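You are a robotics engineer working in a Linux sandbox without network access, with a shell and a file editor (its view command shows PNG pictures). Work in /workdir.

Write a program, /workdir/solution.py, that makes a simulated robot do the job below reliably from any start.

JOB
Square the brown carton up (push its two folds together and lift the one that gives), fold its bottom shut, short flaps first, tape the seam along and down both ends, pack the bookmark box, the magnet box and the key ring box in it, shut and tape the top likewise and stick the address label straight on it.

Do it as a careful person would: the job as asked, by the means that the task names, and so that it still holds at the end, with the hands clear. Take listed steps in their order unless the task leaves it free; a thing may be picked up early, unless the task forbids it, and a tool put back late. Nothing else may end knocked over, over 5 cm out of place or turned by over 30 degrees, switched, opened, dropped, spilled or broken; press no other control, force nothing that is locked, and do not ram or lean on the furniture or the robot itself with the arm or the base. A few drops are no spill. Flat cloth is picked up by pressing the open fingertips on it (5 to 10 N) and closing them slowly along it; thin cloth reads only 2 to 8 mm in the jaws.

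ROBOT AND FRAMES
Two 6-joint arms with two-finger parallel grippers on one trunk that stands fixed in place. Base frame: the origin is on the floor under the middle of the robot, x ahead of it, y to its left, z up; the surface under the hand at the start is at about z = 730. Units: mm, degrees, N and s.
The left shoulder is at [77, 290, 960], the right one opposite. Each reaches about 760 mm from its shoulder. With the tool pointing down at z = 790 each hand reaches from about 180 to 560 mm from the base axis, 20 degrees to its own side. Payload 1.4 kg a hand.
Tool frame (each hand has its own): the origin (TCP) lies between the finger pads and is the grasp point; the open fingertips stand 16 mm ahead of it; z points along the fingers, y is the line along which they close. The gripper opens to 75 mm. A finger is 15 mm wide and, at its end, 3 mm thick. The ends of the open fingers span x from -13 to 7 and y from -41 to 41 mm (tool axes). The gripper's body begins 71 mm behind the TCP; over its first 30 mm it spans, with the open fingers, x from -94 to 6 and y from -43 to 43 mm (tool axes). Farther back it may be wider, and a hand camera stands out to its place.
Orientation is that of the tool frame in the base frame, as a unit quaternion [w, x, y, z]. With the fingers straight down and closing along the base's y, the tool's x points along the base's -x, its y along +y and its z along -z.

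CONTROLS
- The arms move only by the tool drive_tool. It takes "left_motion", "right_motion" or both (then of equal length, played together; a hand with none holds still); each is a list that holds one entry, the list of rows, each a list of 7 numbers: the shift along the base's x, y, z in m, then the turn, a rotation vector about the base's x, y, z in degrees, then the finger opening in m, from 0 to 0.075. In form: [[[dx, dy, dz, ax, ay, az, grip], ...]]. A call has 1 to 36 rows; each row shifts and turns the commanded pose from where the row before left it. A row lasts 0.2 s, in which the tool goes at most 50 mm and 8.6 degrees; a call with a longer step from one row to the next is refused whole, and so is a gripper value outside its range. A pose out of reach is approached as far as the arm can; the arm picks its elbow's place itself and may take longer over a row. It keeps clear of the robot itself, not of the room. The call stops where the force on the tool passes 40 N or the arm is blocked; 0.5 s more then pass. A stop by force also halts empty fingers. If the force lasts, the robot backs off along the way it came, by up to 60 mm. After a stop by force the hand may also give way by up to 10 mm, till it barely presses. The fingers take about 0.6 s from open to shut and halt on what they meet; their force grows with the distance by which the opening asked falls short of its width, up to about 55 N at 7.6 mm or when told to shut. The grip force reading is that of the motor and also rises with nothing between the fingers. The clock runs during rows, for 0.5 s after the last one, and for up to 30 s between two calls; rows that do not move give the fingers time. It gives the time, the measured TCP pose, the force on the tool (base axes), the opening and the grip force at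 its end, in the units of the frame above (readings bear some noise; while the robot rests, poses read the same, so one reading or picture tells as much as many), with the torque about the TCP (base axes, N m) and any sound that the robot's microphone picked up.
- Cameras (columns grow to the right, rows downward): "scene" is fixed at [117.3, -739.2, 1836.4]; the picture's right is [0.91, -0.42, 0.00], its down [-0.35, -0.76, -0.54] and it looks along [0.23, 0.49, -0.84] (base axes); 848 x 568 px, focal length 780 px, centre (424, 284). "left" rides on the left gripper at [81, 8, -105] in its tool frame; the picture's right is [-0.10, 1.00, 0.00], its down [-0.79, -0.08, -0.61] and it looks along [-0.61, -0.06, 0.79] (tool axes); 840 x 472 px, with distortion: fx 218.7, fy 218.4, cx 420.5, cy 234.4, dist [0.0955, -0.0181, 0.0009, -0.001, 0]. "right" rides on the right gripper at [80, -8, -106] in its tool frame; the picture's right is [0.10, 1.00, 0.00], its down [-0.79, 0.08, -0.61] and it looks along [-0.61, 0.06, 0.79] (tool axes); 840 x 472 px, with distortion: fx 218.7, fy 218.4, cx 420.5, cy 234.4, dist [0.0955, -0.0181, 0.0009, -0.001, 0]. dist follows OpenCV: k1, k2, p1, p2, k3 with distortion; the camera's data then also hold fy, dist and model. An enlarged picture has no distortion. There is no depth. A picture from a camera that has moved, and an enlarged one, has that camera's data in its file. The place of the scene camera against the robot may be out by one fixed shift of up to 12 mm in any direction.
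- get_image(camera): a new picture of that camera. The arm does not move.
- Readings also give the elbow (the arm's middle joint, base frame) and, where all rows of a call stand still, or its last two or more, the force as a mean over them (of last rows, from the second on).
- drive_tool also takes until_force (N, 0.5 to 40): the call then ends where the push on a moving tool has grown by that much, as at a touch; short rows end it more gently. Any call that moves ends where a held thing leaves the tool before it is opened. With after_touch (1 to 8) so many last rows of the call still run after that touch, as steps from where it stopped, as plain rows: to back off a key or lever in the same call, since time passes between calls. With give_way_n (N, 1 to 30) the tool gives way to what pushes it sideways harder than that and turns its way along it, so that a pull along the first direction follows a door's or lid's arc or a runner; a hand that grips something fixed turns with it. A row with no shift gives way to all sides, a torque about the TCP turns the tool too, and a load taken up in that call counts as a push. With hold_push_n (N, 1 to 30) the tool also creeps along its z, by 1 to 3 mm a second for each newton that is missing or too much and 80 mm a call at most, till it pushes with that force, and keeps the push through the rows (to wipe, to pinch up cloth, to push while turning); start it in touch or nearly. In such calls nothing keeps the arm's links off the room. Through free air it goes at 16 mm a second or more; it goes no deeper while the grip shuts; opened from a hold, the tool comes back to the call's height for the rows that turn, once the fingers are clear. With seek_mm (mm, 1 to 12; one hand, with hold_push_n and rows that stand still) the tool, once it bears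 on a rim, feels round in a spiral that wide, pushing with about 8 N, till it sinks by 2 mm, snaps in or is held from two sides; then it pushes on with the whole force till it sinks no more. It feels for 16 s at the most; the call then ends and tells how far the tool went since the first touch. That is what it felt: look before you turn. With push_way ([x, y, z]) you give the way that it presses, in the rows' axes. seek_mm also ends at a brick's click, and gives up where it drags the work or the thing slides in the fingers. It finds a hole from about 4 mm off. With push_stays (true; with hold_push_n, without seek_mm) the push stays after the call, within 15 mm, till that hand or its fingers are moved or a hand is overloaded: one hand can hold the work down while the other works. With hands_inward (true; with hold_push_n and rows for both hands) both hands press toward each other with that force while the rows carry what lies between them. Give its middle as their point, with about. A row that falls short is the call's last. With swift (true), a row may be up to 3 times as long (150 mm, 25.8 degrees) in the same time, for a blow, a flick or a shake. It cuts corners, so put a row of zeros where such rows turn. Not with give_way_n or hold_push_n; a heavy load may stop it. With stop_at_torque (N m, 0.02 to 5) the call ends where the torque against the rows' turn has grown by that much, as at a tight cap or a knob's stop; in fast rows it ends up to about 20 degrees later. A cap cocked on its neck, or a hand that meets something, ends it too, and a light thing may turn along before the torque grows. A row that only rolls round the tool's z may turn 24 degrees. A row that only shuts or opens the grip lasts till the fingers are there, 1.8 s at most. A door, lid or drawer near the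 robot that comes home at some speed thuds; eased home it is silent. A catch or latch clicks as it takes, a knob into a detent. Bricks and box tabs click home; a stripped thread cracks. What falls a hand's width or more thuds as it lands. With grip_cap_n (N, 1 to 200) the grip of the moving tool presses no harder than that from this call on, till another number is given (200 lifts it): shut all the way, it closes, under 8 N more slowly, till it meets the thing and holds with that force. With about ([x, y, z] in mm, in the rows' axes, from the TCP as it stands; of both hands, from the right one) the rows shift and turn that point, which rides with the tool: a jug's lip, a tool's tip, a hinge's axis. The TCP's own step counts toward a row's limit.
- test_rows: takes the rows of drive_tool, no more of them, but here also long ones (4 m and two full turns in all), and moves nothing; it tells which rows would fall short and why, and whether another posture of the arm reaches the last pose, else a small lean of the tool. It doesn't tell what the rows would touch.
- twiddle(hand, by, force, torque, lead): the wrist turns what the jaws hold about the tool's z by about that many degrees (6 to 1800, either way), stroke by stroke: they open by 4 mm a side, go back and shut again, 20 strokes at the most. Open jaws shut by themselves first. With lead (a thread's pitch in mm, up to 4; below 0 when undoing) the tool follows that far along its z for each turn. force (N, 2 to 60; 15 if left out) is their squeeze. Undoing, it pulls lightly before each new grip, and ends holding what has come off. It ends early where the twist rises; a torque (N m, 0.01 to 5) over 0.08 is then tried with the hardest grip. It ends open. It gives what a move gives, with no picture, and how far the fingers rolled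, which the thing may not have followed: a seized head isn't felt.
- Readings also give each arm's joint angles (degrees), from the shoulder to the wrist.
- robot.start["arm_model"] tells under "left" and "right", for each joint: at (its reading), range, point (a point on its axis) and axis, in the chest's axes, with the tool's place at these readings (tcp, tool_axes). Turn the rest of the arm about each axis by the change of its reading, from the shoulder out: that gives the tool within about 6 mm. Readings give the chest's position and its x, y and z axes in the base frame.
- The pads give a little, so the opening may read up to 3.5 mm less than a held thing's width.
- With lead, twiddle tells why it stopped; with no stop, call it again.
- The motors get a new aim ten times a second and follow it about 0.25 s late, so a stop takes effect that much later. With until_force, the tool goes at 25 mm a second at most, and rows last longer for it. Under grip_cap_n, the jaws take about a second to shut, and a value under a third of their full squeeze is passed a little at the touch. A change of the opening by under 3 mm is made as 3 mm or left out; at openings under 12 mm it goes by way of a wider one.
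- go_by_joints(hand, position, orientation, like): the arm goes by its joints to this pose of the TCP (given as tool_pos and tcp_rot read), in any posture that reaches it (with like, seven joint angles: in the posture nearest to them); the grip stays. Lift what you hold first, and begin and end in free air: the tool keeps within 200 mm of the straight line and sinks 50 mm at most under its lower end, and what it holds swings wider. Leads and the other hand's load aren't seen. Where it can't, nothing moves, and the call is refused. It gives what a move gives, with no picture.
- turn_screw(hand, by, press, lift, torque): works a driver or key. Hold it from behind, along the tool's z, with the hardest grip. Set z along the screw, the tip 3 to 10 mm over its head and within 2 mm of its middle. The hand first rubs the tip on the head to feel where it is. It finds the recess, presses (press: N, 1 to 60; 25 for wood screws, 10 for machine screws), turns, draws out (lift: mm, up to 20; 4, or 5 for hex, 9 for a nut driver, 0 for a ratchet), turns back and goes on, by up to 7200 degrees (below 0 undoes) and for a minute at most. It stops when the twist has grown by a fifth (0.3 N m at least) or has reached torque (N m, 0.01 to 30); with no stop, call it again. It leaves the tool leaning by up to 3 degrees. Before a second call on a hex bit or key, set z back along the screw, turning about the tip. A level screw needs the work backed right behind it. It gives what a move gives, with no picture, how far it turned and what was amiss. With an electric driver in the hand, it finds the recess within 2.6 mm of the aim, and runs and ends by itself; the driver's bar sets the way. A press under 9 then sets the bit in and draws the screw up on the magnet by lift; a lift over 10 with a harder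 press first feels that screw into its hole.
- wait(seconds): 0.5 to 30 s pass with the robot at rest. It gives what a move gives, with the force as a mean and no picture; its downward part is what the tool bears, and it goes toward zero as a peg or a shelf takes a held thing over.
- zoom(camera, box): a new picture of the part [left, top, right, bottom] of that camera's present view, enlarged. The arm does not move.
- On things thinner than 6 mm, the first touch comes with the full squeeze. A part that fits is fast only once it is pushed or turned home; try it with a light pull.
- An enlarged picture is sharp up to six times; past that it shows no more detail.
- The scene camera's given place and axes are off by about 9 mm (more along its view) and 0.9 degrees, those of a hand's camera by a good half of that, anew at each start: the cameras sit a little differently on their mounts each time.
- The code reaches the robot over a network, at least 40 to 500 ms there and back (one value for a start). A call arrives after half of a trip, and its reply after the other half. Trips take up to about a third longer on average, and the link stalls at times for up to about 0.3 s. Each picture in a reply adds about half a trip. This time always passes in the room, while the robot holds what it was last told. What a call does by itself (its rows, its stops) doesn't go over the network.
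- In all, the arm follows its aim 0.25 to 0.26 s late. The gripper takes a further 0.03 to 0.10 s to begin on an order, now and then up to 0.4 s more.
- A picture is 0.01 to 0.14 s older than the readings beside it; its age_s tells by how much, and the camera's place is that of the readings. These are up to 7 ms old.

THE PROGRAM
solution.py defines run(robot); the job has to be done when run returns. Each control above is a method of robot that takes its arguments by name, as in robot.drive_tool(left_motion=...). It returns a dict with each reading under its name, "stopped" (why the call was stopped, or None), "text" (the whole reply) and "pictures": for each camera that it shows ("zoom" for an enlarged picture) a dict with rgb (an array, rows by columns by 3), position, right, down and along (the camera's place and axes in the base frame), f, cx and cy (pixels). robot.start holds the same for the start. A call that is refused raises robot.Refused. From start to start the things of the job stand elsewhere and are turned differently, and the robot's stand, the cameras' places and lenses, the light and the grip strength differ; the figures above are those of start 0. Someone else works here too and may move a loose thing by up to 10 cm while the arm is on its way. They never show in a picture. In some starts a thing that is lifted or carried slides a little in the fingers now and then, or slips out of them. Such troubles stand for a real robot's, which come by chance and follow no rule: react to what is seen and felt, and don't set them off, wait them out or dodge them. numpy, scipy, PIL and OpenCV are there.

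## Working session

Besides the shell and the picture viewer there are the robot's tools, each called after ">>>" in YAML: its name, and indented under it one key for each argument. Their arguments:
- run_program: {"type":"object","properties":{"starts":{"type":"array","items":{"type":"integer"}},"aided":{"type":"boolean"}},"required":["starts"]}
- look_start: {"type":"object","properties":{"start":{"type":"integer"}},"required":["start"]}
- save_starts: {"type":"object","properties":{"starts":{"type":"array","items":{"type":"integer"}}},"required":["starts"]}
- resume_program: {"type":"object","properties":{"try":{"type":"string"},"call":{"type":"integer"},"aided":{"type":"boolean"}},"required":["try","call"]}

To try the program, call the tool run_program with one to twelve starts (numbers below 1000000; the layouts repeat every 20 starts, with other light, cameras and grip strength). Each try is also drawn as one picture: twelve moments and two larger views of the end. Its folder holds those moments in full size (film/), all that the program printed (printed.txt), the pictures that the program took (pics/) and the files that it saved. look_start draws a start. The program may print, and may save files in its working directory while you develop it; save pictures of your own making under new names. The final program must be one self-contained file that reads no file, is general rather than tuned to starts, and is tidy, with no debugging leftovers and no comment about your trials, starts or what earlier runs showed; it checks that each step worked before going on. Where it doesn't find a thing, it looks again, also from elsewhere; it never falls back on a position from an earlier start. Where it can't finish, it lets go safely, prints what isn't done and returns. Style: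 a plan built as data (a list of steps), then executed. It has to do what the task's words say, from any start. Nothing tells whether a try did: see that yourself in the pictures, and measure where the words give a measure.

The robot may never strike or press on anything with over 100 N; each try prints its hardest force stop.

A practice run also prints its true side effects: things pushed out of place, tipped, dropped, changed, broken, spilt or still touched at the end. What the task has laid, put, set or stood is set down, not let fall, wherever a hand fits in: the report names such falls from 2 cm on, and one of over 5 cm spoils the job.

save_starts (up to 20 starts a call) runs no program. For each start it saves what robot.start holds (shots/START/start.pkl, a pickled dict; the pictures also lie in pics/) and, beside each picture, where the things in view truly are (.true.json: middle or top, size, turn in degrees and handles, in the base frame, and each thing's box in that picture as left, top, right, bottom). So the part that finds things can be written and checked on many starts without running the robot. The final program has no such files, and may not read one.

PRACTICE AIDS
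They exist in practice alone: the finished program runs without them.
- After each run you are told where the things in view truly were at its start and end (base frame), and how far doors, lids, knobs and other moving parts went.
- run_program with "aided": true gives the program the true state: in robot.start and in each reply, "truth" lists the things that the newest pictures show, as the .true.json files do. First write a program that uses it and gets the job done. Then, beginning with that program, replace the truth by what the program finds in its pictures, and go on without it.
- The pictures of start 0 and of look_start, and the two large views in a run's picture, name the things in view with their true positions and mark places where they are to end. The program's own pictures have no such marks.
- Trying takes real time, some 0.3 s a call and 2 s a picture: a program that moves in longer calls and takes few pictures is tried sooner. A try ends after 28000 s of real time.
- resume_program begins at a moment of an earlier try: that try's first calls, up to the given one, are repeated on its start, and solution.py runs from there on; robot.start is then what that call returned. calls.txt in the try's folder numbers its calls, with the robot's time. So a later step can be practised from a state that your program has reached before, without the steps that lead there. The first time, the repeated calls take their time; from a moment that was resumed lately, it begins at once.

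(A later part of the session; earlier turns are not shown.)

```bash
cd /workdir/dev; for f in c1 c2 c3 c4 c5 c6 c7; do echo "### $f"; cat $f.py; done
```

```text
### c1
def cframe(b):
    t=b.truth['brown carton']; Q=Rz(t['yaw']+90); return V(*t['centre'][:2],730)+Q@[0,110,0],Q
def arc(th): t=np.radians(th); return V(0,160*(1-np.cos(t)),160*np.sin(t))
def crack(b):
    A,Q=cframe(b)
    RL=Q@Ry(-27)@tool(-90); RR=Q@Rx(22)@tool(0)
    pl=A+Q@[-144,-125,0]-RL@TIP; pr=A+Q@[-55,-392,0]-RR@TIP
    b.go(dict(left=(pl+[0,0,150],RL,0),right=(pr+[0,0,150],RR,0)),dict(left=(pl+[0,0,15],),right=(pr+[0,0,15],)),tag='over')
    touch(b,'right'); shift(b,'right',[0,0,2])
    touch(b,'left'); shift(b,'left',[0,0,7]); shift(b,'left',[20,0,0],v=4)
    touch(b,'left'); p,R=b.pose('left'); b.go(dict(left=loaded('left',p+[0,0,-1],R,[0,0,-16])))
    b.go(dict(right=(b.cmd['right'][0]+[-2,18,0],)),v=3,tag='right in')
    p0=b.cmd['right'][0]
    b.go(*[dict(right=(p0+Q@(arc(th)+[-4,5,0]),)) for th in(5,10,15,20,25,30,35)],v=6,tag='crack')
    b.go(*[dict(right=(p0+Q@(arc(th)+[-4,0,0]),)) for th in(30,25,20,15,10)],dict(right=(p0+Q@[0,-20,15],)),v=8,tag='back')
    shift(b,'left',[-10,0,60],tag='free')
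### c2
def square(b,top=177,slide=140):
    A,Q=cframe(b); th0=b.truth['left wall']['now']
    RL=Q@Rx(-30)@tool(0); RR=lambda th:Q@Rx(np.interp(th,[10,45,90,170],[40,50,40,10]))@tool(0,np.interp(th,[10,80,130,170],[0,20,20,5]))
    L=A+Q@[0,10,0]; C=A+Q@[0,-380,3.4]
    def right(th,pre,off=0):
        t=np.radians(th); d=unit([0,220+160*np.cos(t),-160*np.sin(t)]) if th<=90 else V(0,.8,-.6) if th<110 else V(0,0,-1)
        depth=np.interp(th,[10,50,90,120,170],[13,12,10,7,0])
        return (C+Q@(arc(th)+pre*d+[0,off,0])-RR(th)@[3,0,16-depth],RR(th),18)
    p=right(th0,-22)[0]
    b.go(dict(left=(L+[0,0,70]-RL@TIP,RL),right=(p+[0,0,60],RR(th0),18)),dict(left=(L+[0,0,15]-RL@TIP,),right=(p+[0,0,3],)),tag='folds')
    touch(b,'left'); shift(b,'left',[0,0,-1.5])
    for th in(th0,15,30,45,60,75,86):
        b.go(dict(right=right(th,np.interp(th,[10,90],[18,12]))),v=8,tag=f'th{th}')
        if th==30 and b.truth['left wall']['now']<15: b.look(); return
    b.go({h:(b.cmd[h][0]+Q@[0,-slide,0],) for h in H},v=10,tag='slide')
    b.go(dict(left=(b.cmd['left'][0]+[0,25,15],)),dict(left=(b.cmd['left'][0]+[0,250,170],)),tag='left off')
    A,Q=cframe(b); C=A+Q@[0,-380,3.4]
    for peak in(150,top):
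        for th in[t for t in(100,115,130,150,165,177) if t<=peak]:
            b.go(dict(right=right(th,np.interp(th,[90,120],[6,2]))),v=10,tag=f'th{th}')
        b.go(*[dict(right=right(th,0)) for th in(165,150,130,115,100,90,80) if th<peak],v=12,tag=f'back')
        b.go(dict(right=(b.cmd['right'][0]+[0,-30,30],)),tag='off'); b.wait(2); b.show('w')
        if peak<top: b.go(dict(right=right(b.truth['left wall']['now'],0)),dict(right=right(88,4)),v=8)
### c3
def box(c,R,half): return (np.asarray(c,float),np.asarray(R,float),np.asarray(half,float))
PLATE=box([0,0,868],np.eye(3),[140,410,25]); TABLE=box([500,0,680],np.eye(3),[900,900,50])
def gap_to(P,B):
    d=np.abs((P[:,:3]-B[0])@B[1])-B[2]
    return (np.linalg.norm(np.maximum(d,0),axis=1)+np.minimum(d.max(1),0)-P[:,3]).min()
_FIN=np.array([[x,1.5+(16-z)*.11,z,1.5+(16-z)*.11] for z in range(13,-72,-8) for x in np.arange(4,-13-(16-z)*.93,-9.)])
_BODY=np.array([[x,y,-86,15] for x in(-80,-56,-32,-8) for y in(-29,0,29)]+[[45,0,-108,10],[20,0,-108,10],[-44,0,-125,38]],float)
def hull(h,p,R,g,q):
    F=_FIN+[0,g/2,0,0]
    L=np.vstack([F,F*[1,-1,1,1],_BODY,[81,8 if h=='left' else -8,-105,20]]); L[:,:3]=L[:,:3]@R.T+p
    _,e,w4,w5,_=fk(h,q,True)[2]
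    A=[[*w5,40],[*w4,45],[*(w4+w5)/2,42]]+[[*(e+(w4-e)*t),38] for t in(0,.25,.5,.75)]
    return np.vstack([L,A])
def slack(h,p,R,g,obs):
    q,m=ik(h,p,R)
    if q is None or m<0: return m-20
    P=hull(h,p,R,g,q)
    return min(m,*[gap_to(P,B) for B in[PLATE,TABLE,*obs]])
def tube_boxes(c,R,th=90,ends=(131,131)):
    """carton frame: x along the tube (bottom at -x), y along the long wall, z from front to back wall"""
    o=[]; s=V(0,-np.cos(np.radians(th)),np.sin(np.radians(th))); x=V((ends[1]-ends[0])/2,0,0); L=sum(ends)/2
    for k in(1,-1):
        o.append(box(c+R@(x+k*81.7*s),R,[L,110,1.7]))
        o.append(box(c+R@(x+[0,k*111.7,0]),R@Rx(90-th),[L,1.7,80]))
    return o
def turn_path(c0,R0,c1,R1,lift,n=9):
    dr=rotvec(R1@R0.T); o=[(c0,R0)]
    for t in np.linspace(0,1,n):
        R=rv(dr*t)@R0; c=c0+(c1-c0)*t; c[2]=lift(R); o.append((c,R))
    return o+[(c1,R1)]
def side_grip(h,path,th,g,ends,at=(0,0),obs=()):
    k=1 if (path[0][1][1,1]>0)==(h=='left') else -1
    s=V(0,-np.cos(np.radians(th)),np.sin(np.radians(th))); n=k*V(0,s[2],-s[1]); best=(-1e9,)
    for beta in range(-180,180,15):
        u=np.cos(np.radians(beta))*s+V(-np.sin(np.radians(beta)),0,0)
        if (path[len(path)//2][1]@u)[2]<.3: continue
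        for i in(40,50,60,70):
            z=-n*np.sin(np.radians(i))-u*np.cos(np.radians(i))
            for side in(1,-1):
                Rt=frame(z,side*n); tip=V(7,0,16) if side<0 else V(-13,0,12); pt=V(at[0],k*110,0)+at[1]*s+3.4*n-Rt@tip
                m=1e9
                for c,R in path:
                    m=min(m,slack(h,c+R@pt,R@Rt,g,obs))
                    if m<best[0]: break
                else:
                    q=ik(h,c+R@pt,R@Rt)[0]
                    if q is not None: m=min(m,20+min(gap_to(hull(h,c+R@pt,R@Rt,g,q),B) for B in tube_boxes(c,R,th,ends))*3)
                    if m>best[0]: best=(m,pt,Rt,V(0,k,0),beta,i,side)
    return best
def lowest(R,th,ends):
    s=V(0,-np.cos(np.radians(th)),np.sin(np.radians(th)))
    return -min((R@(V(x,y,0)+k*83.4*s))[2] for x in(-ends[0],ends[1]) for y in(113,-113) for k in(1,-1))
def leaflet(x): return box(V(x,-200,730)+Ry(20)@[20,0,135],Ry(20),[20,230,135])
def pinches(th,end=-1):
    s=V(0,-np.cos(np.radians(th)),np.sin(np.radians(th))); X=V(-end,0,0)
    for name,o,e,offs,k in(('left',V(127*end,111.7,0),s,(-50,-25,0,25,50),1),('right',V(127*end,-111.7,0),s,(-50,-25,0,25,50),3),('back',V(131*end,0,0)+81.7*s,V(0,1,0),(-80,-40,0,40,80),0)):
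        for a in offs:
            for ga in range(-60,61,15):
                z=np.cos(np.radians(ga))*X+np.sin(np.radians(ga))*e; w=np.cross(np.cross(X,e),z)
                for side in(1,-1): yield (name,a,ga,side),k,o+a*e+24*X-16*z,frame(z,side*w)
def pinch_plan(h,path,th,ends,obs,g=36):
    best=(-1e9,); c,R=path[0]; TB=tube_boxes(c,R,th,ends)
    for name,k,pt,Rt in pinches(th):
        p,Rr=c+R@pt,R@Rt; q,m=ik(h,p,Rr)
        if q is None or m<max(best[0],0): continue
        P=hull(h,p,Rr,g,q); m=min(m,*[10+2*gap_to(P,B) for B in TB],slack(h,p-30*Rr[:,2],Rr,g,obs))
        for c2,R2 in path:
            if m<best[0]: break
            m=min(m,slack(h,c2+R2@pt,R2@Rt,0,obs))
        if m>best[0]: best=(m,pt,Rt,name)
    return best
### c4
def carton(b):
    """centre of the tube, its axes and shear from the truth"""
    T=b.truth; th=T['left wall']['now']; c=(V(*T['left wall']['centre'])+T['right wall']['centre'])/2
    x=-unit(T['left wall']['axis']); y=V(*T['left wall']['centre'])-T['right wall']['centre']
    y=unit(y-x*(x@y)); s=V(0,-np.cos(np.radians(th)),np.sin(np.radians(th)))
    y=rv(x*np.degrees(np.arctan2(-1.7*2*np.cos(np.radians(th)),223)))@y
    return c,np.column_stack([x,y,np.cross(x,y)]),th
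def turn(b,c1,R1,ends,th=None,g=40,sq=8,at=(0,0)):
    c0,R0,th0=carton(b); th=th or th0; lo=lambda R:730+lowest(R,th,ends)
    c0[2]=lo(R0)
    path=turn_path(c0,R0,V(*c1,lo(R1)),R1,lambda R:lo(R)+18)
    G={h:side_grip(h,path,th,g,ends,at) for h in H}; print([(round(r[0]),r[4:]) for r in G.values()])
    def hands(c,R,d,up=0):
        if d<0: return {h:(*loaded(h,c+R@(G[h][1]-2*G[h][3]),R@G[h][2],R@G[h][3]*d),g) for h in H}
        return {h:(c+R@(G[h][1]+d*G[h][3])+[0,0,up],R@G[h][2],g) for h in H}
    b.go(hands(c0,R0,45,110),tag='above'); b.go(hands(c0,R0,45),hands(c0,R0,15),tag='beside')
    b.go(hands(c0,R0,-sq),v=6,tag='squeeze',lax=True); print(carton(b)[0],rotvec(carton(b)[1]@R0.T))
    for k in((1,2),(3,4,5,6),(7,8,9),(10,)):
        b.go(*[hands(*path[i],-sq) for i in k],v=12,w=5,tag='turn'); c,R,_=carton(b); print('   err',c-path[k[-1]][0],rotvec(R@path[k[-1]][1].T))
        if np.linalg.norm(c-path[k[-1]][0])>40: b.look(); raise RuntimeError('lost')
    b.go(hands(*path[-1],10),v=8,lax=True); b.go(hands(*path[-1],45),tag='let go'); b.go(hands(*path[-1],60,90),tag='up')
### c5
def stand_path(c0,R0,th,ends,spot,yaw1,a,ga,m,side=1,deep=32):
    """hand poses and tube poses for raising the tube by its upper flap"""
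    s=V(0,-np.cos(np.radians(th)),np.sin(np.radians(th))); pin=V(-ends[0]+deep,a,0)+81.7*s
    z=Rz(ga)@V(1,0,0); Rt=frame(z,side*np.cross([0,0,1],z))
    yaw0=np.degrees(np.arctan2(R0[1,0],R0[0,0])); p0=c0+R0@pin; R1=Rz(yaw1)@Ry(90); p1=V(*spot,0)+R1@pin; o=[]
    for tau,k,up in((0,0,0),(10,0,2),(20,0,5),(30,0,10),(45,0,22),(60,.2,30),(75,.6,30),(90,1,20)):
        Y=Rz(yaw0+(yaw1-yaw0)*k); R=Y@Ry(tau); p=p0+(p1-p0)*tau/90; p[2]=730+lowest(R,th,ends)+(R@pin)[2]+up
        o.append((p,Y@Ry(max(tau,m))@Rt,p-R@pin,R))
    return o
def stand_plan(h,c0,R0,th,ends,spot,yaw1,m,obs=()):
    best=(-1e9,); TB=tube_boxes(c0,R0,th,ends)
    for a in(0,30,60):
        for ga in range(-60,-14,15):
            P=stand_path(c0,R0,th,ends,spot,yaw1,a,ga,m); p,R=P[0][:2]; q,k=ik(h,p,R)
            if q is None or k<best[0]: continue
            k=min(k,slack(h,p-55*R[:,2],R,60,obs),*[10+2*gap_to(hull(h,p,R,60,q),B) for B in TB])
            for p,R,_,_ in P:
                if k<best[0]: break
                k=min(k,slack(h,p,R,20,obs))
            if k>best[0]: best=(k,a,ga)
    return best
def stand(b,spot,yaw1):
    c0,R0,th=carton(b); h='left'
    for m in(20,25,30,35,40,45,50):
        k,*G=stand_plan(h,c0,R0,th,(131,131),spot,yaw1,m)
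        if k>10: break
    print('plan',m,k,G); P=stand_path(c0,R0,th,(131,131),spot,yaw1,*G,m); p,R=P[0][:2]
    travel(b,left=(p-90*R[:,2]+[0,0,20],R,62)); b.go({h:(p-55*R[:,2],)},{h:(p,)},{h:(None,None,45)},tag='at flap')
    b.go({h:(None,None,0)},grip_cap_n=7,tag='pinch')
    b.go(*[{h:(p,R,0)} for p,R,_,_ in P[1:4]],v=9,tag='raise'); cc,RR,_=carton(b); print('   err',cc-P[3][2],rotvec(RR@P[3][3].T))
    for p,R,c,Rc in P[4:]:
        b.go({h:(p,R,0)},v=15,grip_cap_n=30,tag='raise'); cc,RR,_=carton(b); print('   err',cc-c,rotvec(RR@Rc.T))
        if not DRY and np.linalg.norm(cc-c)>70: b.look(); raise RuntimeError('lost')
    b.look(); shift(b,h,[0,0,-18],v=4,tag='down'); b.go({h:(None,None,40)},lax=True); b.go({h:(b.cmd[h][0]+[0,0,55],Rz(yaw1)@Ry(-15)@Rz(-yaw1)@R)},tag='free'); print(carton(b))
### c6
def upright(b):
    """middle of the upright carton; axes: x across (away), y along the seam (left), z up"""
    T=b.truth; l,r=V(*T['left wall']['centre']),V(*T['right wall']['centre']); d=l-r
    if d[1]<0: d=-d
    return (l+r)/2,Rz(np.degrees(np.arctan2(d[1],d[0]))-90)
def pick(h,way,cands,g):
    """way: (tip, obstacles)"""
    best=(-1e9,)
    for key,R in cands:
        m=1e9
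        for p,obs in way:
            m=min(m,slack(h,p-R@TIP,R,g,()))
            if m<max(best[0],0): break
            P=hull(h,p-R@TIP,R,g,ik(h,p-R@TIP,R)[0]); P=P[np.linalg.norm(P[:,:3]-p,axis=1)>22+g/2]
            m=min([m]+[10+gap_to(P,B) for B in obs])
        if m>best[0]: best=(m,key,R)
    print('pick',h,best[:2]); return best[2]
def fold(b,short,peak,r=60,g=0,off=0):
    c,Q=upright(b); yaw=np.degrees(np.arctan2(Q[1,0],Q[0,0])); half,top=(111.7,47) if short else (81.7,51)
    out={'left':Q[:,1] if short else Q[:,0]}; out['right']=-out['left']; side={'left':1,'right':-1}
    def pt(h,phi,lift):
        n=out[h]; co,si=cs(phi); return c+n*(half-r*si+lift*co)+V(0,0,top+r*co+lift*si)+(Q[:,0]*off if short else Q[:,1]*side[h]*off)
    def obs(h,phi):
        n=out[h]; co,si=cs(phi); d=V(0,0,co)-n*si
        o=[box(c+n*half+[0,0,top]+40*d,frame(d,np.cross([0,0,1],n)),[77 if short else 107,1.7,40])]
        if short: o+=[box(c+Q[:,0]*k*81.7,Q,[1.7,110,131]) for k in(1,-1)]+[box(c-n*100,Q,[300,100,500])]
        elif phi>45: o+=[box(c-n*100,Q,[100,300,500])]
        return o
    R={h:pick(h,[(pt(h,0,45)+[0,0,30],[])]+[(pt(h,f,3),obs(h,f)) for f in(45,90,peak)],[((az,t,ro),Q@tool(az,t,ro)) for az in range(-180,180,15) for t in(10,20,30,40,50) for ro in range(-90,91,30)],g) for h in H}
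    at=lambda phi,lift,up=0:{h:(pt(h,phi,lift)-R[h]@TIP+[0,0,up],R[h],g) for h in H}
    travel(b,**at(0,45,30)); b.go(at(0,45),at(0,20),tag='beside')
    for a,e in((0,30),(30,60),(60,90),(90,peak)):
        b.go(*[at(f,3) for f in np.linspace(a,e,4)[1:]],v=8,tag=f'fold{e}')
    b.look(); b.go(*[at(f,5) for f in(90,70)],at(70,5,60),v=10,tag='off'); b.wait(3); b.show('rest')
def shear(b,spot,yaw1,peak=150):
    c,Q=upright(b); th=b.truth['left wall']['now']; yaw=np.degrees(np.arctan2(Q[1,0],Q[0,0]))
    def at(c,yaw,th,up=0,g=0,back=0):
        R=tool(yaw+th-90,25); return {h:(V(c[0],c[1],730+258-22+up)+Rz(yaw)@[0,k*111.7,0]+Rz(yaw+th-90)@[-10,0,0]-back*R[:,2],R,g) for h,k in(('left',1),('right',-1))}
    travel(b,**at(c,yaw,th,15,75,50)); b.go(at(c,yaw,th,0,75),tag='at flaps'); b.go(at(c,yaw,th,0,0),grip_cap_n=200,tag='pinch')
    b.go(at(spot,0,90,8),v=15,tag='square')
    for t in(120,peak): b.go(at(spot,-(t-90)*.6,t,8),v=15,tag=f'shear{t}')
    b.look(); b.go(at(spot,-18,120,8),at(spot,yaw1,95,8),v=15,tag='back'); b.go(at(spot,yaw1,90,0),v=5,tag='down')
    b.go(at(spot,yaw1,90,0,70),lax=True); b.go(at(spot,yaw1,90,15,70,45),tag='free')
def carry(b,spot,yaw1):
    c,Q=upright(b); yaw=np.degrees(np.arctan2(Q[1,0],Q[0,0]))
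    def at(c,yaw,up=0,g=0,back=0):
        R=tool(yaw,25); return {h:(V(c[0],c[1],730+258-22+up)+Rz(yaw)@[-10,k*111.7,0]-back*R[:,2],Ry(-back*.3)@R,g) for h,k in(('left',1),('right',-1))}
    travel(b,**at(c,yaw,15,75,50)); b.go(at(c,yaw,0,75),tag='at flaps'); b.go(at(c,yaw,0,0),grip_cap_n=200,tag='pinch')
    b.go(at(c,yaw,8),at(spot,yaw1,8),v=15,tag='carry'); b.go(at(spot,yaw1,0),v=5,tag='down')
    b.go(at(spot,yaw1,0,70),lax=True); b.go(at(spot,yaw1,15,70,45),tag='free')
### c7
SIDE={'left':1,'right':-1}
def fold(b,short,peak,r=60,g=0,off=0,tilt=35,pitch=18,zc=None):
    c,Q=upright(b); half,top=(111.7,47) if short else (81.7,51)
    out={h:(Q[:,1] if short else Q[:,0])*k for h,k in SIDE.items()}
    def pt(h,phi,lift):
        n=out[h]; co,si=cs(phi); return c+n*(half-r*si+lift*co)+V(0,0,top+r*co+lift*si)+(Q[:,0]*off if short else Q[:,1]*SIDE[h]*off*min(1,max(0,phi-20)/30))
    R={h:(Q if k>0 else Rz(-12)@Q)@Ry(-pitch)@tool(-90*k,tilt) for h,k in SIDE.items()}
    at=lambda phi,lift,up=0:{h:(pt(h,phi,lift)-R[h]@TIP+[0,0,up],R[h],g) for h in H}
    travel(b,**at(0,40,45)); b.go(at(0,40),at(0,20),tag='beside')
    for a,e in((0,30),(30,60),(60,90),(90,peak)):
        b.go(*[at(f,3) for f in np.linspace(a,e,4)[1:]],v=8,tag=f'fold{e}')
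    b.look(); b.go(*[at(f,5) for f in(90,70)],at(70,5,75),v=10,tag='off'); b.wait(3); b.show('rest')
def longs(b,spot,yaw,ga=76):
    c,Q=upright(b)
    def B(k,phi,back=0,g=0):
        M=Q@Ry(-k*phi); R=M@tool(-90,ga); return (c+Q@[k*81.7,86,51]+M@[0,0,58]-back*R[:,2],R,g)
    def on(k,phi,lift,u,r=55): co,si=cs(phi); return c+Q@[k*(81.7-r*si+lift*co),u,51+r*co+lift*si]
    travel(b,right=PARK['right'],left=B(1,0,70,50)); b.go(dict(left=B(1,0,0,50))); b.go(dict(left=B(1,0)),tag='pinch')
    c0=c; y0=np.degrees(np.arctan2(Q[1,0],Q[0,0])); st=[]
    for t in np.linspace(0,1,6)[1:]: c=c0+(V(*spot,c0[2])-c0)*t; Q=Rz(y0+(yaw-y0)*t); st.append(dict(left=B(1,0)))
    b.go(*st,v=12,w=4); b.look(); b.show('moved')
    if not DRY: c2,Q2=upright(b); print(c2-c,rotvec(Q2@Q.T))
    else: b.truth['left wall']['centre']=c+Q@[0,111,0]; b.truth['right wall']['centre']=c-Q@[0,111,0]; b.note=lambda r:0; c2,Q2=c,Q
    RA=Q2@tool(0,15); pa=c2+Q2@[-35,0,47]-RA@TIP
    travel(b,right=(pa+Q@[-20,0,125],Q@tool(0,25),75)); b.go(dict(right=(pa+[0,0,35],RA)),dict(right=(pa+[0,0,-5],),v=10),tag='hold')
    b.go(*[dict(left=B(1,f)) for f in(10,20,30,42)],w=5,tag='42')
    RP=Q@Ry(-18)@tool(-90,0); A=lambda phi,lift,up=0:(on(1,phi,lift,-45,62)-RP@TIP+[0,0,up],RP,0)
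    b.go(dict(right=(pa+Q@[-10,0,110],Q@tool(0,22))),dict(left=B(1,54)),dict(left=B(1,66),right=A(66,5,70)),dict(right=A(66,5,10)),dict(right=A(66,-2),v=5),tag='A on')
    b.go(dict(left=B(1,66,0,26)),lax=True,tag='open'); b.go(dict(left=B(1,66,70,26)),tag='B off')
    b.go(dict(right=A(78,0)),dict(right=(*loaded('right',*A(90,2)[:2],[0,0,-8]),0)),v=8,tag='far90')
    c,Q=upright(b)
    travel(b,left=B(-1,0,70,50)); b.go(dict(left=B(-1,0,0,50))); b.go(dict(left=B(-1,0)),tag='pinch')
    b.go(*[dict(left=B(-1,f)) for f in(10,20,30,42)],w=5,tag='42'); b.go(*[dict(left=B(-1,f)) for f in(54,68)],w=5,tag='68'); b.look()
    b.go(*[dict(left=B(-1,f)) for f in(54,38)],w=5,tag='38')
    b.go(dict(left=B(-1,38,0,34)),lax=True,tag='open'); b.go(dict(left=B(-1,38,70,34)),tag='B off')
    c,Q=upright(b)
    RN=Q@tool(-90,40); N=lambda phi,lift,up=0,F=0:(*loaded('left',on(-1,phi,lift,72,62)+Q@[19,0,up]-RN@TIP,RN,Q@[F*cs(phi)[0],0,-F*cs(phi)[1]]),34)
    travel(b,left=N(36,20,45)); b.go(dict(left=N(36,15)))
    b.go(*[dict(left=N(f,2,0,F)) for f,F in((36,0),(48,1),(60,2.5))],v=8,tag='near60'); b.go(*[dict(left=N(f,2,0,F)) for f,F in((75,4),(90,6))],v=8,tag='near90')
    b.go(dict(left=N(90,5,0,12),right=(b.cmd['right'][0]+[0,0,10],)),v=4); shift(b,'right',[0,0,70]); b.show('held')
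```

```bash
cd /workdir/dev; for f in c8 c9 c10 c11 t23 t24 t25 t26 t31 t32 t33; do echo "### $f"; cat $f.py; done; echo '### 016'; sed -n '/^PARK/,$p' ../runs/016_start7/solution.py
```

```text
### c8
ROLLER=V(142,-51,0); N0=np.array([[0,1,0],[0,0,-1],[-1,0,0.]])
GP,GR=V(-38,-17,0),tool(0,18,180)
def gun(b):
    b.look('right'); t=[t for n,t in b.truth.items() if 'gun' in n]
    return {k:t[0].get(k) for k in('centre','yaw','tilt','handles')} if t else dict(centre=[439,-498,759],yaw=3)
def take_gun(b):
    travel(b,right=(V(400,-510,900),tool(0),60)); t=gun(b); print(t); c=V(*t['centre']); Q=Rz(t['yaw']); h='right'
    G=V(-60,-17,0); at=lambda Q,up,g:{h:(c+Q@G+[0,0,up],Q@tool(0),g)}
    travel(b,**at(Q,110,60)); b.go(at(Q,0,60),tag='at handle'); b.go(at(Q,0,0),grip_cap_n=200,tag='grip')
    Q1=Rz(45); b.go(at(Q,15,0),v=8,tag='lift'); print(gun(b)); b.go(at(Q1,15,0),at(Q1,0,0),v=8,w=5,tag='turned'); b.go(at(Q1,0,60)); b.go(at(Q1,120,60))
    t=gun(b); print(t); c=V(*t['centre']); Q=Q1 if DRY else Rz(t['yaw'])
    at=lambda up,g:{h:(c+Q@GP+[0,0,up],Q@GR,g)}
    travel(b,**at(110,60)); b.go(at(0,60),tag='at handle'); b.go(at(0,0),tag='grip'); print(gun(b)); b.go(at(120,0),v=15,tag='lift'); b.zoom_at(c+[0,0,120],250); print(gun(b))
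def gunpose(c,Q,u,dz,psi,w=0):
    R=Q@Rz(-90)@N0@Rz(psi); o=c+Q@[w,u,52.7+dz]; return (o+R@(GP-ROLLER),R@GR,0)
def gunframe(b):
    t=gun(b); p,R=b.pose('right'); Rg=R@GR.T
    if DRY: return p+Rg@(ROLLER-GP),Rg
    a=unit(Rg@[-94,-17,0]); m=unit(V(*t['handles'][0])-t['centre']); Rg=rv(np.degrees(np.cross(a,m)))@Rg
    return V(*t['centre'])+Rg@ROLLER,Rg
def where(b,tag,pic=True):
    b.look(); c,Q=upright(b); o,Rg=gunframe(b); print('   ',tag,'roller w,u,dz',Q.T@(o-c)-[0,0,52.7],'rot',rotvec(Q.T@Rg@(Rz(-90)@N0).T),'c',c)
    if pic: b.zoom_at(o,200)
class Gun:
    def __init__(s,b,c,Q): s.b,s.c,s.Q=b,c+[0,0,52.7],Q; s.dp=V(0,0,0); s.dR=np.eye(3); s.off=V(0,0,0); s.offR=np.eye(3)
    def rot(s,psi): return s.Q@Rz(-90)@N0@Rz(psi)
    def read(s):
        p,R=s.b.pose('right'); R=R@GR.T; return s.Q.T@(p+R@(ROLLER-GP)-s.c)+s.off,s.offR@R
    def calib(s):
        o,Rg=gunframe(s.b); x,R=s.read(); s.off=s.off+s.Q.T@(o-s.c)-x; s.offR=Rg@R.T@s.offR; print('off',s.off,rotvec(s.offR))
    def at(s,u,dz,psi,pu=0,pz=0):
        R=s.dR@s.rot(psi); p=s.c+s.Q@(V(0,u,dz)+s.dp)+R@(GP-ROLLER)
        return dict(right=(*loaded('right',p,R@GR,s.Q@[0,pu,-pz],GR.T@(ROLLER-GP),(V(0,0,4.6),GR.T@(V(20,-10,0)-GP))),0))
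    def go(s,u,dz,psi,pu=0,pz=0,free=(1,1,1),v=8,tag=None):
        s.b.go(s.at(u,dz,psi,pu,pz),v=v,w=4); x,R=s.read(); s.dp=s.dp+.7*V(*free)*(V(0,u,dz)-x)
        e=s.Q.T@rotvec(s.rot(psi)@R.T)*V(min(free),1,1); s.dR=rv(s.Q@e*.5)@s.dR
        print('#%d'%s.b.n,tag or '',(u,dz,psi),'at',x,'e',e,'dp',s.dp,'F',s.Q.T@s.b.force('right'),'L',s.Q.T@s.b.force('left'))
def gun_boxes(o,R):
    at=lambda p:o+R@(V(*p)-ROLLER)
    return [box(at((45,8,0)),R@Rz(a),[52,22,29]) for a in(0,45,90,135)]+[box(at((-80,-17,0)),R,[75,11,20]),box(at((115,-35,0)),R,[38,28,29])]
### c9
def put_gun(b,c,yaw):
    Q=Rz(yaw); at=lambda up,g:dict(right=(V(*c,759+up)+Q@GP,Q@GR,g))
    travel(b,**at(150,0)); b.go(at(35,0),tag='above'); print(gun(b))
    b.go(at(-10,0),v=4,until_force=4,tag='down'); print(gun(b)); b.go(dict(right=(None,None,60)),lax=True); shift(b,'right',[0,0,130]); print(gun(b))
def grip(h,c,R,beta,i,side,at,off):
    k=1 if h=='left' else -1; n=V(0,k,0); d=V(np.sin(np.radians(beta)),0,-np.cos(np.radians(beta)))
    z=-n*cs(i)[0]+d*cs(i)[1]; Rt=frame(z,side*n); tip=V(7,0,16) if side<0 else V(-13,0,14)
    p=c+R@(n*(113.4+max(off,-2))+at-Rt@tip)
    return (*loaded(h,p,R@Rt,R@n*min(off,0),tip),44)
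def tip_over(b,s1,y1,sq=7,az=22,v=12,groups=((1,2),(3,4),(5,6,7),(8,)),come=True):
    c,Q=upright(b); s0=c[:2]; y0=np.degrees(np.arctan2(Q[1,0],Q[0,0])); P=[]
    for t,k,up in((0,0,0),(0,.1,32),(15,.3,32),(30,.5,32),(45,.7,32),(60,.85,32),(75,1,32),(90,1,28),(90,1,5)):
        R=Rz(y0+(y1-y0)*k)@Ry(t); low=max(-(R@V(x,0,z))[2] for x in(-83.4,83.4) for z in(-131,53))
        P.append((V(*(s0+(V(*s1)-s0)*k),730+low+up),R))
    G=dict(left=(60,35,1,V(0,0,az)),right=(70,55,-1,V(0,0,az)))
    def at(i,off,up=0): return {h:grip(h,P[i][0]+[0,0,up],P[i][1],*G[h],off) for h in H}
    if come: travel(b,**at(0,45,100)); b.go(at(0,45))
    b.go(at(0,15),tag='beside')
    b.go(at(0,-sq),v=5,tag='squeeze')
    for k in groups:
        b.go(*[at(i,-sq) for i in k],v=v,w=v*.42,tag='turn'); b.look(); c,R,_=carton(b); print('   err',c-P[k[-1]][0],rotvec(R@(P[k[-1]][1]@Ry(-90)).T))
    b.go(at(8,10),v=6,lax=True); b.go(at(8,45),at(8,60,50),tag='let go'); travel(b,left=(V(400,250,980),tool(-20,20)),right=(V(400,-380,980),tool(0,20)))
def rigid(b):
    t=b.truth['left wall']; a=unit(t['axis']); e=unit(V(*t['pivot'])-t['centre']); n=unit(np.cross(e,a)); return V(*t['centre'])+111.7*n,a,n
def upright(b):
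    c,a,n=rigid(b); d=-n if n[1]<0 else n; return c,Rz(np.degrees(np.arctan2(d[1],d[0]))-90)
def carton(b):
    """tube x points from the end that is to go up"""
    c,a,n=rigid(b); x=a; y=-n; return c,np.column_stack([x,y,np.cross(x,y)]),90
### c10
def side_tool(head,e,k):
    z=Rz(head)@V(cs(e)[0],0,-cs(e)[1]); return frame(z,k*(Rz(head)@V(0,1,0)))
def legged(c,R): return [box(c+R@[0,0,-39],R,[83.4,113.4,92])]
def best_tool(h,way,cands,g=0,skip=22):
    """way: (tip, frame, obstacles); the tool is frame@cand"""
    best=(-1e9,)
    for key,R0 in cands:
        m=1e9
        for p,F,obs in way:
            R=F@R0; q,k=ik(h,p-R@TIP,R); m=min(m,k)
            if k<0 or m<best[0]: m=-1e9; break
            P=hull(h,p-R@TIP,R,g,q); d=np.linalg.norm(P[:,:3]-p,axis=1); P=P[d>skip+g/2]; d=d[d>skip+g/2]
            for B in[PLATE,TABLE,*obs]:
                e=np.abs((P[:,:3]-B[0])@B[1])-B[2]; e=np.linalg.norm(np.maximum(e,0),axis=1)+np.minimum(e.max(1),0)-P[:,3]
                m=min(m,(e*np.maximum(1,90/d)).min())
        if m>best[0]: best=(m,key,R0)
    print('best',h,best[:2]); return best[2]
def yaw_of(Q): return np.degrees(np.arctan2(Q[1,0],Q[0,0]))
CANDS=[((az,t,ro),tool(az,t,ro)) for az in range(-180,180,20) for t in(10,20,30,40,50,60) for ro in range(-180,180,30)]
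def steer(b,spot,yaw1):
    c0,Q0=upright(b); y0=yaw_of(Q0); s=1 if yaw1>y0 else -1
    P=[(c0+(V(*spot,c0[2])-c0)*t,Rz(y0+(yaw1-y0)*t)) for t in np.linspace(0,1,5)]
    pt=lambda h,c,Q,off:c+Q@[SIDE[h]*(83.4+3+off),SIDE[h]*s*70,15]
    R={h:best_tool(h,[(pt(h,c,Q,0),np.eye(3),legged(c,Q)) for c,Q in P[::2]]+[(pt(h,c0,Q0,25)+[0,0,60],np.eye(3),[])],CANDS) for h in H}
    at=lambda c,Q,off,up=0:{h:(pt(h,c,Q,off)+[0,0,up]-R[h]@TIP,R[h],0) for h in H}
    travel(b,**at(*P[0],25,60)); b.go(at(*P[0],25),tag='beside'); b.go(at(*P[0],0),v=8)
    b.go(*[at(*p,0) for p in P[1:]],v=8,tag='steer'); b.go(at(*P[-1],25)); b.look(); c,Q=upright(b); print('steered',c,yaw_of(Q))
def tip(b,c=None,Q=None):
    if c is None: c,Q=upright(b)
    E=V(c[0],c[1],730)+Q@[-83.4,0,0]; I=np.eye(3)
    body=lambda th:(E+Q@Ry(-th)@[83.4,0,131],Q@Ry(-th))
    lp=lambda th,off=0:E+Q@Ry(-th)@[166.8+3+off,0,168]
    RL=best_tool('left',[(lp(t),I,legged(*body(t))) for t in(0,20,40)],CANDS)
    foot=E+Q@[-5,0,8]
    RF=best_tool('right',[(foot,I,legged(*body(20)))],CANDS)
    L=lambda th,off=0:(lp(th,off)-RL@TIP,RL,0)
    def Rr(th,back=0):
        e=np.interp(th,[40,70,85],[15,15,30]); R=side_tool(yaw_of(Q)-15,e,1); tip=E+Q@Ry(-th)@[0,0,184]+(22-back)*R[:,2]-[0,0,6]; tip[2]=max(tip[2],737)
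        return (tip-R@TIP,R,0)
    travel(b,left=L(0,25),right=(foot+Q@[-40,0,60]-RF@TIP,RF,0)); b.go(dict(right=(foot+Q@[-20,0,0]-RF@TIP,)),dict(right=(foot-RF@TIP,),v=8),tag='foot')
    def rep(t): b.look(); cc,RR,_=carton(b); print('   th',t,cc,'err',cc-body(t)[0],'tilt',np.degrees(np.arccos(abs(RR[2,0]))))
    b.go(*[dict(left=L(t)) for t in(0,5,10,15,20)],v=6,tag='20'); rep(20)
    b.go(dict(right=(foot-70*RF[:,2]+Q@[-20,0,0]-RF@TIP,)),dict(right=Rr(44,40)),dict(right=Rr(44)),tag='receive'); rep(20)
    b.go(*[dict(left=L(t)) for t in(25,30,35,40)],v=6,tag='40'); rep(44)
    b.go(dict(left=L(40,30)))
    for T in((50,55,60),(65,70,75),(80,85)):
        b.go(*[dict(right=Rr(t)) for t in T],v=8,tag='lower'); rep(T[-1])
    b.go(dict(right=Rr(85,45)),v=5,tag='out'); rep(90); shift(b,'right',[0,0,100])
def lying(b):
    c,a,n=rigid(b); x=unit([a[0],a[1],0]); return V(c[0],c[1],813.4),Rz(np.degrees(np.arctan2(x[1],x[0])))
def stand2(b,spot,yaw1,c0=None,R0=None,lift=1):
    if c0 is None: c0,R0=lying(b)
    h='left'; P=stand_path(c0,R0,90,(131,53),spot,yaw1,-30,30,20,-1); p,R=P[0][:2]
    travel(b,right=PARK['right'],left=(p-90*R[:,2]+[0,0,20],R,62)); b.go({h:(p-55*R[:,2],)},{h:(p,)},{h:(None,None,45)},tag='at flap')
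    b.go({h:(None,None,0)},grip_cap_n=7,tag='pinch')
    def rep(c): b.look(); cc,a,n=rigid(b); print('   err',cc-c,'axis',a*100,b.angles())
    b.go(*[{h:(p,R,0)} for p,R,_,_ in P[1:4]],v=9,tag='raise'); rep(P[3][2])
    for p,R,c,Rc in P[4:]:
        b.go({h:(p,R,0)},v=15,grip_cap_n=30,tag='raise'); rep(c)
    shift(b,h,[0,0,-18],v=4,tag='down'); b.go({h:(None,None,40)},lax=True); shift(b,h,[0,0,70],tag='free'); travel(b,left=PARK['left']); rep(c)
### c11
def settle(b,h,p,R,n=2,tag=None):
    for i in range(n):
        x,M=b.pose(h); e=p-x; r=rotvec(R@M.T)
        if np.linalg.norm(e)<1.5 and np.linalg.norm(r)<1: break
        b.go({h:(b.cmd[h][0]+e,rv(r*.8)@b.cmd[h][1])})
    if tag: print(tag,h,'err',b.pose(h)[0]-p,rotvec(b.pose(h)[1]@R.T))
WIDTH={'bookmark box':42,'magnet box':55,'key ring box':52}
def thing(b,n):
    t=b.truth[n]; return V(*t['centre']),t['yaw']
def relay(b,n,spot):
    c,yaw=thing(b,n); h='left'; d=c-BASE[h]; az=np.degrees(np.arctan2(d[1],d[0])); yaw=az+(yaw-az+90)%180-90
    p=V(c[0],c[1],752)
    for t in(0,5,10,15,20,25):
        G=rv(Rz(az)@V(0,-t,0)*0)@tool(yaw,t)
        if ik(h,p+[0,0,70],G)[1]>3: break
    travel(b,right=PARK['right'],left=(p+[0,0,70],G,75)); b.go({h:(p+[0,0,35],)}); settle(b,h,p+[0,0,35],G); shift(b,h,[0,0,-35],v=10); settle(b,h,p,G,tag='L at')
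    b.go({h:(None,None,0)},grip_cap_n=14,tag='grip'); q=V(*spot,752); G2=Rz(-yaw)@G
    shift(b,h,[0,0,55],v=12); travel(b,left=(q+[0,0,55],G2)); b.go({h:(q+[0,0,12],)}); settle(b,h,q+[0,0,12],G2); shift(b,h,[0,0,-11],v=4,tag='down')
    b.go({h:(None,None,75)},lax=True); shift(b,h,[0,0,70]); travel(b,left=PARK['left']); b.look(); print(n,thing(b,n))
def pack(b,n,C,Q,k,u,w):
    """k: side of the carton that the tip leans to"""
    c,yaw=thing(b,n); h='right'; yaw=(yaw+90)%180-90; G=tool(yaw,15); ut=27*k
    p=V(c[0],c[1],752)+Rz(yaw)@[(ut-u)*k,0,0]
    travel(b,right=(p+[0,0,230],G,75)); b.go({h:(p+[0,0,35],)}); settle(b,h,p+[0,0,35],G); shift(b,h,[0,0,-35],v=10); settle(b,h,p,G,tag='R at')
    b.go({h:(None,None,0)},grip_cap_n=14,tag='grip'); b.go({h:(p+[0,0,205],)},v=20)
    G2=Q@tool(90*k,15); at=lambda w,z,du=0:V(*C[:2],z)+Q@[w,ut+du,0]
    travel(b,right=(at(w*.6,957),G2)); settle(b,h,at(w*.6,957),G2,tag='over'); b.look('right'); b.look()
    b.go({h:(at(w*.6,860)+b.cmd[h][0]-b.pose(h)[0],)},v=15,tag='in'); b.go({h:(at(w,795)+b.cmd[h][0]-b.pose(h)[0],)},v=10,tag='in'); settle(b,h,at(w,795),G2); b.look('right')
    shift(b,h,[0,0,-34],v=6,tag='down'); b.go({h:(None,None,WIDTH[n]+12)},lax=True); shift(b,h,[0,0,40],v=12); b.go({h:(at(w*.6,860),)},{h:(at(w*.6,945),)},v=15,tag='out'); b.look('right'); print(n,b.truth[n])
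### t23
def run(robot):
    b=Bot(robot); b.look(); b.show('start')
    longs(b,(410,-100),46); travel(b,right=PARK['right']); b.look(); b.show('x'); c,Q=upright(b)
    take_gun(b); travel(b,right=gunpose(c,Q,-200,30,5),tag='up'); b.go(dict(right=gunpose(c,Q,-165,-30,5)),tag='beside'); b.look()
### t24
def run(robot):
    b=Bot(robot); b.g['left']=34; b.look(); b.show('start'); c,Q=upright(b)
    shift(b,'left',Q@[0,6,9],v=4,tag='less'); c,Q=upright(b); G=Gun(b,c,Q)
    G.calib(); G.go(-150,-42,2); G.go(-135,-42,2); G.calib(); G.go(-128,-42,2)
    for dz in(-42,-24,-6): G.go(-125,dz,2,pu=4.5,free=(1,0,1))
    G.go(-124,7,2,pu=1,free=(1,0,1)); G.go(-120,16,4,free=(1,0,1));  G.go(-108,15,8,free=(1,0,1))
    for u in(-104,-80,-55,-30,-5,15): G.go(u,11.5,10,pz=7,free=(1,1,0))
    where(b,'top')
    RN=b.pose('left')[1]; b.go(dict(left=(b.pose('left')[0]+[0,0,3],RN)),v=4,tag='L easy'); shift(b,'left',[0,0,30],tag='L up')
    RA=Q@tool(-135,48,-30); A=lambda u,w,up,F=0:(*loaded('left',c+Q@[w,u,52.7+up]-RA@TIP,RA,[0,0,-F]),0)
    b.go(dict(left=(b.cmd['left'][0]+Q@[70,20,15],)),dict(left=A(30,110,40)),tag='L aside')
    for u,ps in((40,20),(62,30),(84,40),(104,48)): G.go(u,11.5,ps,pz=7,free=(1,1,0))
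    where(b,'edge')
    b.go(dict(left=A(-15,50,30)),dict(left=A(-15,50,6))); b.go(dict(left=A(-15,50,3,13)),v=5,tag='anchor'); b.look()
### t25
def run(robot):
    b=Bot(robot); b.look(); b.show('start'); c,Q=upright(b); G=Gun(b,c,Q)
    G.calib(); G.go(135,14,50,free=(1,0,0)); G.go(140,-20,50); G.go(132,-22,50); where(b,'beside',False)
    for dz in(-22,-8,-25,-42): G.go(125,dz,50,pu=-4.5,free=(1,0,1))
    where(b,'wall',False); G.go(140,-42,50,free=(1,0,1))
    for u,dz,ps in((150,-42,35),(165,-42,20),(185,-30,20),(205,-10,20),(230,20,20),(230,60,20)): G.go(u,dz,ps)
    b.look()
    b.go(dict(right=(b.cmd['right'][0]+[0,0,40],)),dict(left=(b.cmd['left'][0]+[0,0,80],)))
    travel(b,left=(c+Q@[170,150,150],Q@tool(-110,40)))
    travel(b,right=gunpose(c,Q,-200,60,5))
    p=c+Q@[0,210,20]; travel(b,left=(p,Q@tool(-90,55),75)); b.look('left'); b.look('left',[210,40,630,280]); b.look()
### t26
def run(robot):
    b=Bot(robot); b.look(); b.show('start'); c,Q=upright(b); G=Gun(b,c,Q)
    b.sync('left'); b.go(dict(left=(b.cmd['left'][0]+[0,0,70],))); travel(b,left=(V(480,330,1000),tool(10,25)),tag='L away')
    b.look(); c,Q=upright(b); G=Gun(b,c,Q); G.calib()
    for u,dz,ps in((160,-42,45),(175,-42,35),(190,-42,25),(200,-42,20),(210,-42,15),(220,-42,10),(230,-42,10),(240,-42,10),(240,40,10)):
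        G.go(u,dz,ps)
    b.look(); b.show('x')
    travel(b,right=gunpose(c,Q,-200,60,5))
    p=c+Q@[0,210,20]; travel(b,left=(p,Q@tool(-90,55),75)); b.look('left'); b.look('left',[210,40,630,280]); b.look()
### t31
def run(robot):
    b=Bot(robot); travel(b,right=PARK['right']); b.look(); b.show('start')
    if DRY:
        stand2(b,(400,-200),-165,V(360,-254,813.4),Rz(-106)); C,Q=V(400,-200,783),Rz(15)
    else: stand2(b,(400,-200),-165); C,Q=upright(b)
    print(C,yaw_of(Q))
    for n,k,u,w in(('key ring box',1,60,30),('magnet box',-1,-48,30),('bookmark box',1,0,-35)):
        relay(b,n,(350,10))
        if DRY: b.truth[n]=dict(centre=[350,10,745],yaw=0); b.note=lambda r:0
        else: C,Q=upright(b); print(C,yaw_of(Q))
        pack(b,n,C,Q,k,u,w)
    travel(b,right=PARK['right']); b.look(); print(upright(b))
### t32
def run(robot):
    b=Bot(robot); b.look(); b.show('start'); h='left'
    c=V(695,114,805); Y=Rz(-4); P=c+Y@[-57,0,0]
    R=tool(-50,50); travel(b,right=PARK['right'],left=(P+[-70,130,20],R,75)); b.look('left'); b.look('left',[260,20,580,260]); b.zoom_at(c,200)
    R=side_tool(-4,15,1); at=lambda d,up=0:P+Y@[d,0,up]-R@V(-3,0,16)
    travel(b,left=(at(-50),R,26)); settle(b,h,at(-50),R); b.look('left',[260,80,580,300])
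    shift(b,h,Y@[70,0,0],v=10); settle(b,h,at(20),R); b.look('left',[260,80,580,300]); b.zoom_at(P,160)
    b.go({h:(None,None,0)},grip_cap_n=200,tag='pinch'); b.look('left',[260,80,580,300])
    for d in((-20,0,5),(-40,0,10),(-40,0,10),(-40,0,20)):
        shift(b,h,Y@d,v=8,tag='pull'); b.look('left',[160,0,680,300]); b.zoom_at(b.pose(h)[0]+[40,0,0],220); print(b.truth.get('address label'))
### t33
def run(robot):
    b=Bot(robot); b.g['left']=0; b.look(); b.show('start'); h='left'; C=V(409,-98,913.7); Q=Rz(43)
    R=side_tool(43-90,20,1); at=lambda u,up:C+Q@[38,u,up]-R@V(-3,0,16)
    def see(): b.zoom_at(C+Q@[38,0,10],220); print('   ',b.truth.get('address label'),Q.T@(V(*b.truth['address label']['centre'])-C))
    shift(b,h,[0,0,150]); travel(b,left=(at(28,85),R)); settle(b,h,at(28,85),R); see()
    for u,up in((28,55),(34,30),(37,8)):
        b.go({h:(at(u,up)+b.cmd[h][0]-b.pose(h)[0],)},v=6); settle(b,h,at(u,up),R,1); see()
    RR=Q@tool(30,25,-60); A=lambda u,up,F=0,w=38:dict(right=(*loaded('right',C+Q@[w,u,up]-RR@TIP,RR,[0,0,-F]),0))
    travel(b,**A(-40,60)); b.go(A(-40,12)); b.go(A(-40,0,7),v=4,tag='press'); b.go(A(-15,0,7),v=5,tag='press'); b.look('left',[160,0,680,300])
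    b.go({h:(None,None,14)},lax=True); b.look('left',[160,0,680,300]); shift(b,h,Q@[0,45,0],v=5,tag='out'); b.look('left',[160,0,680,300]); shift(b,h,Q@[0,70,40])
    b.go(A(55,0,7),v=8,tag='wipe'); shift(b,'right',[0,0,60]); travel(b,right=PARK['right']); see()
### 016
```

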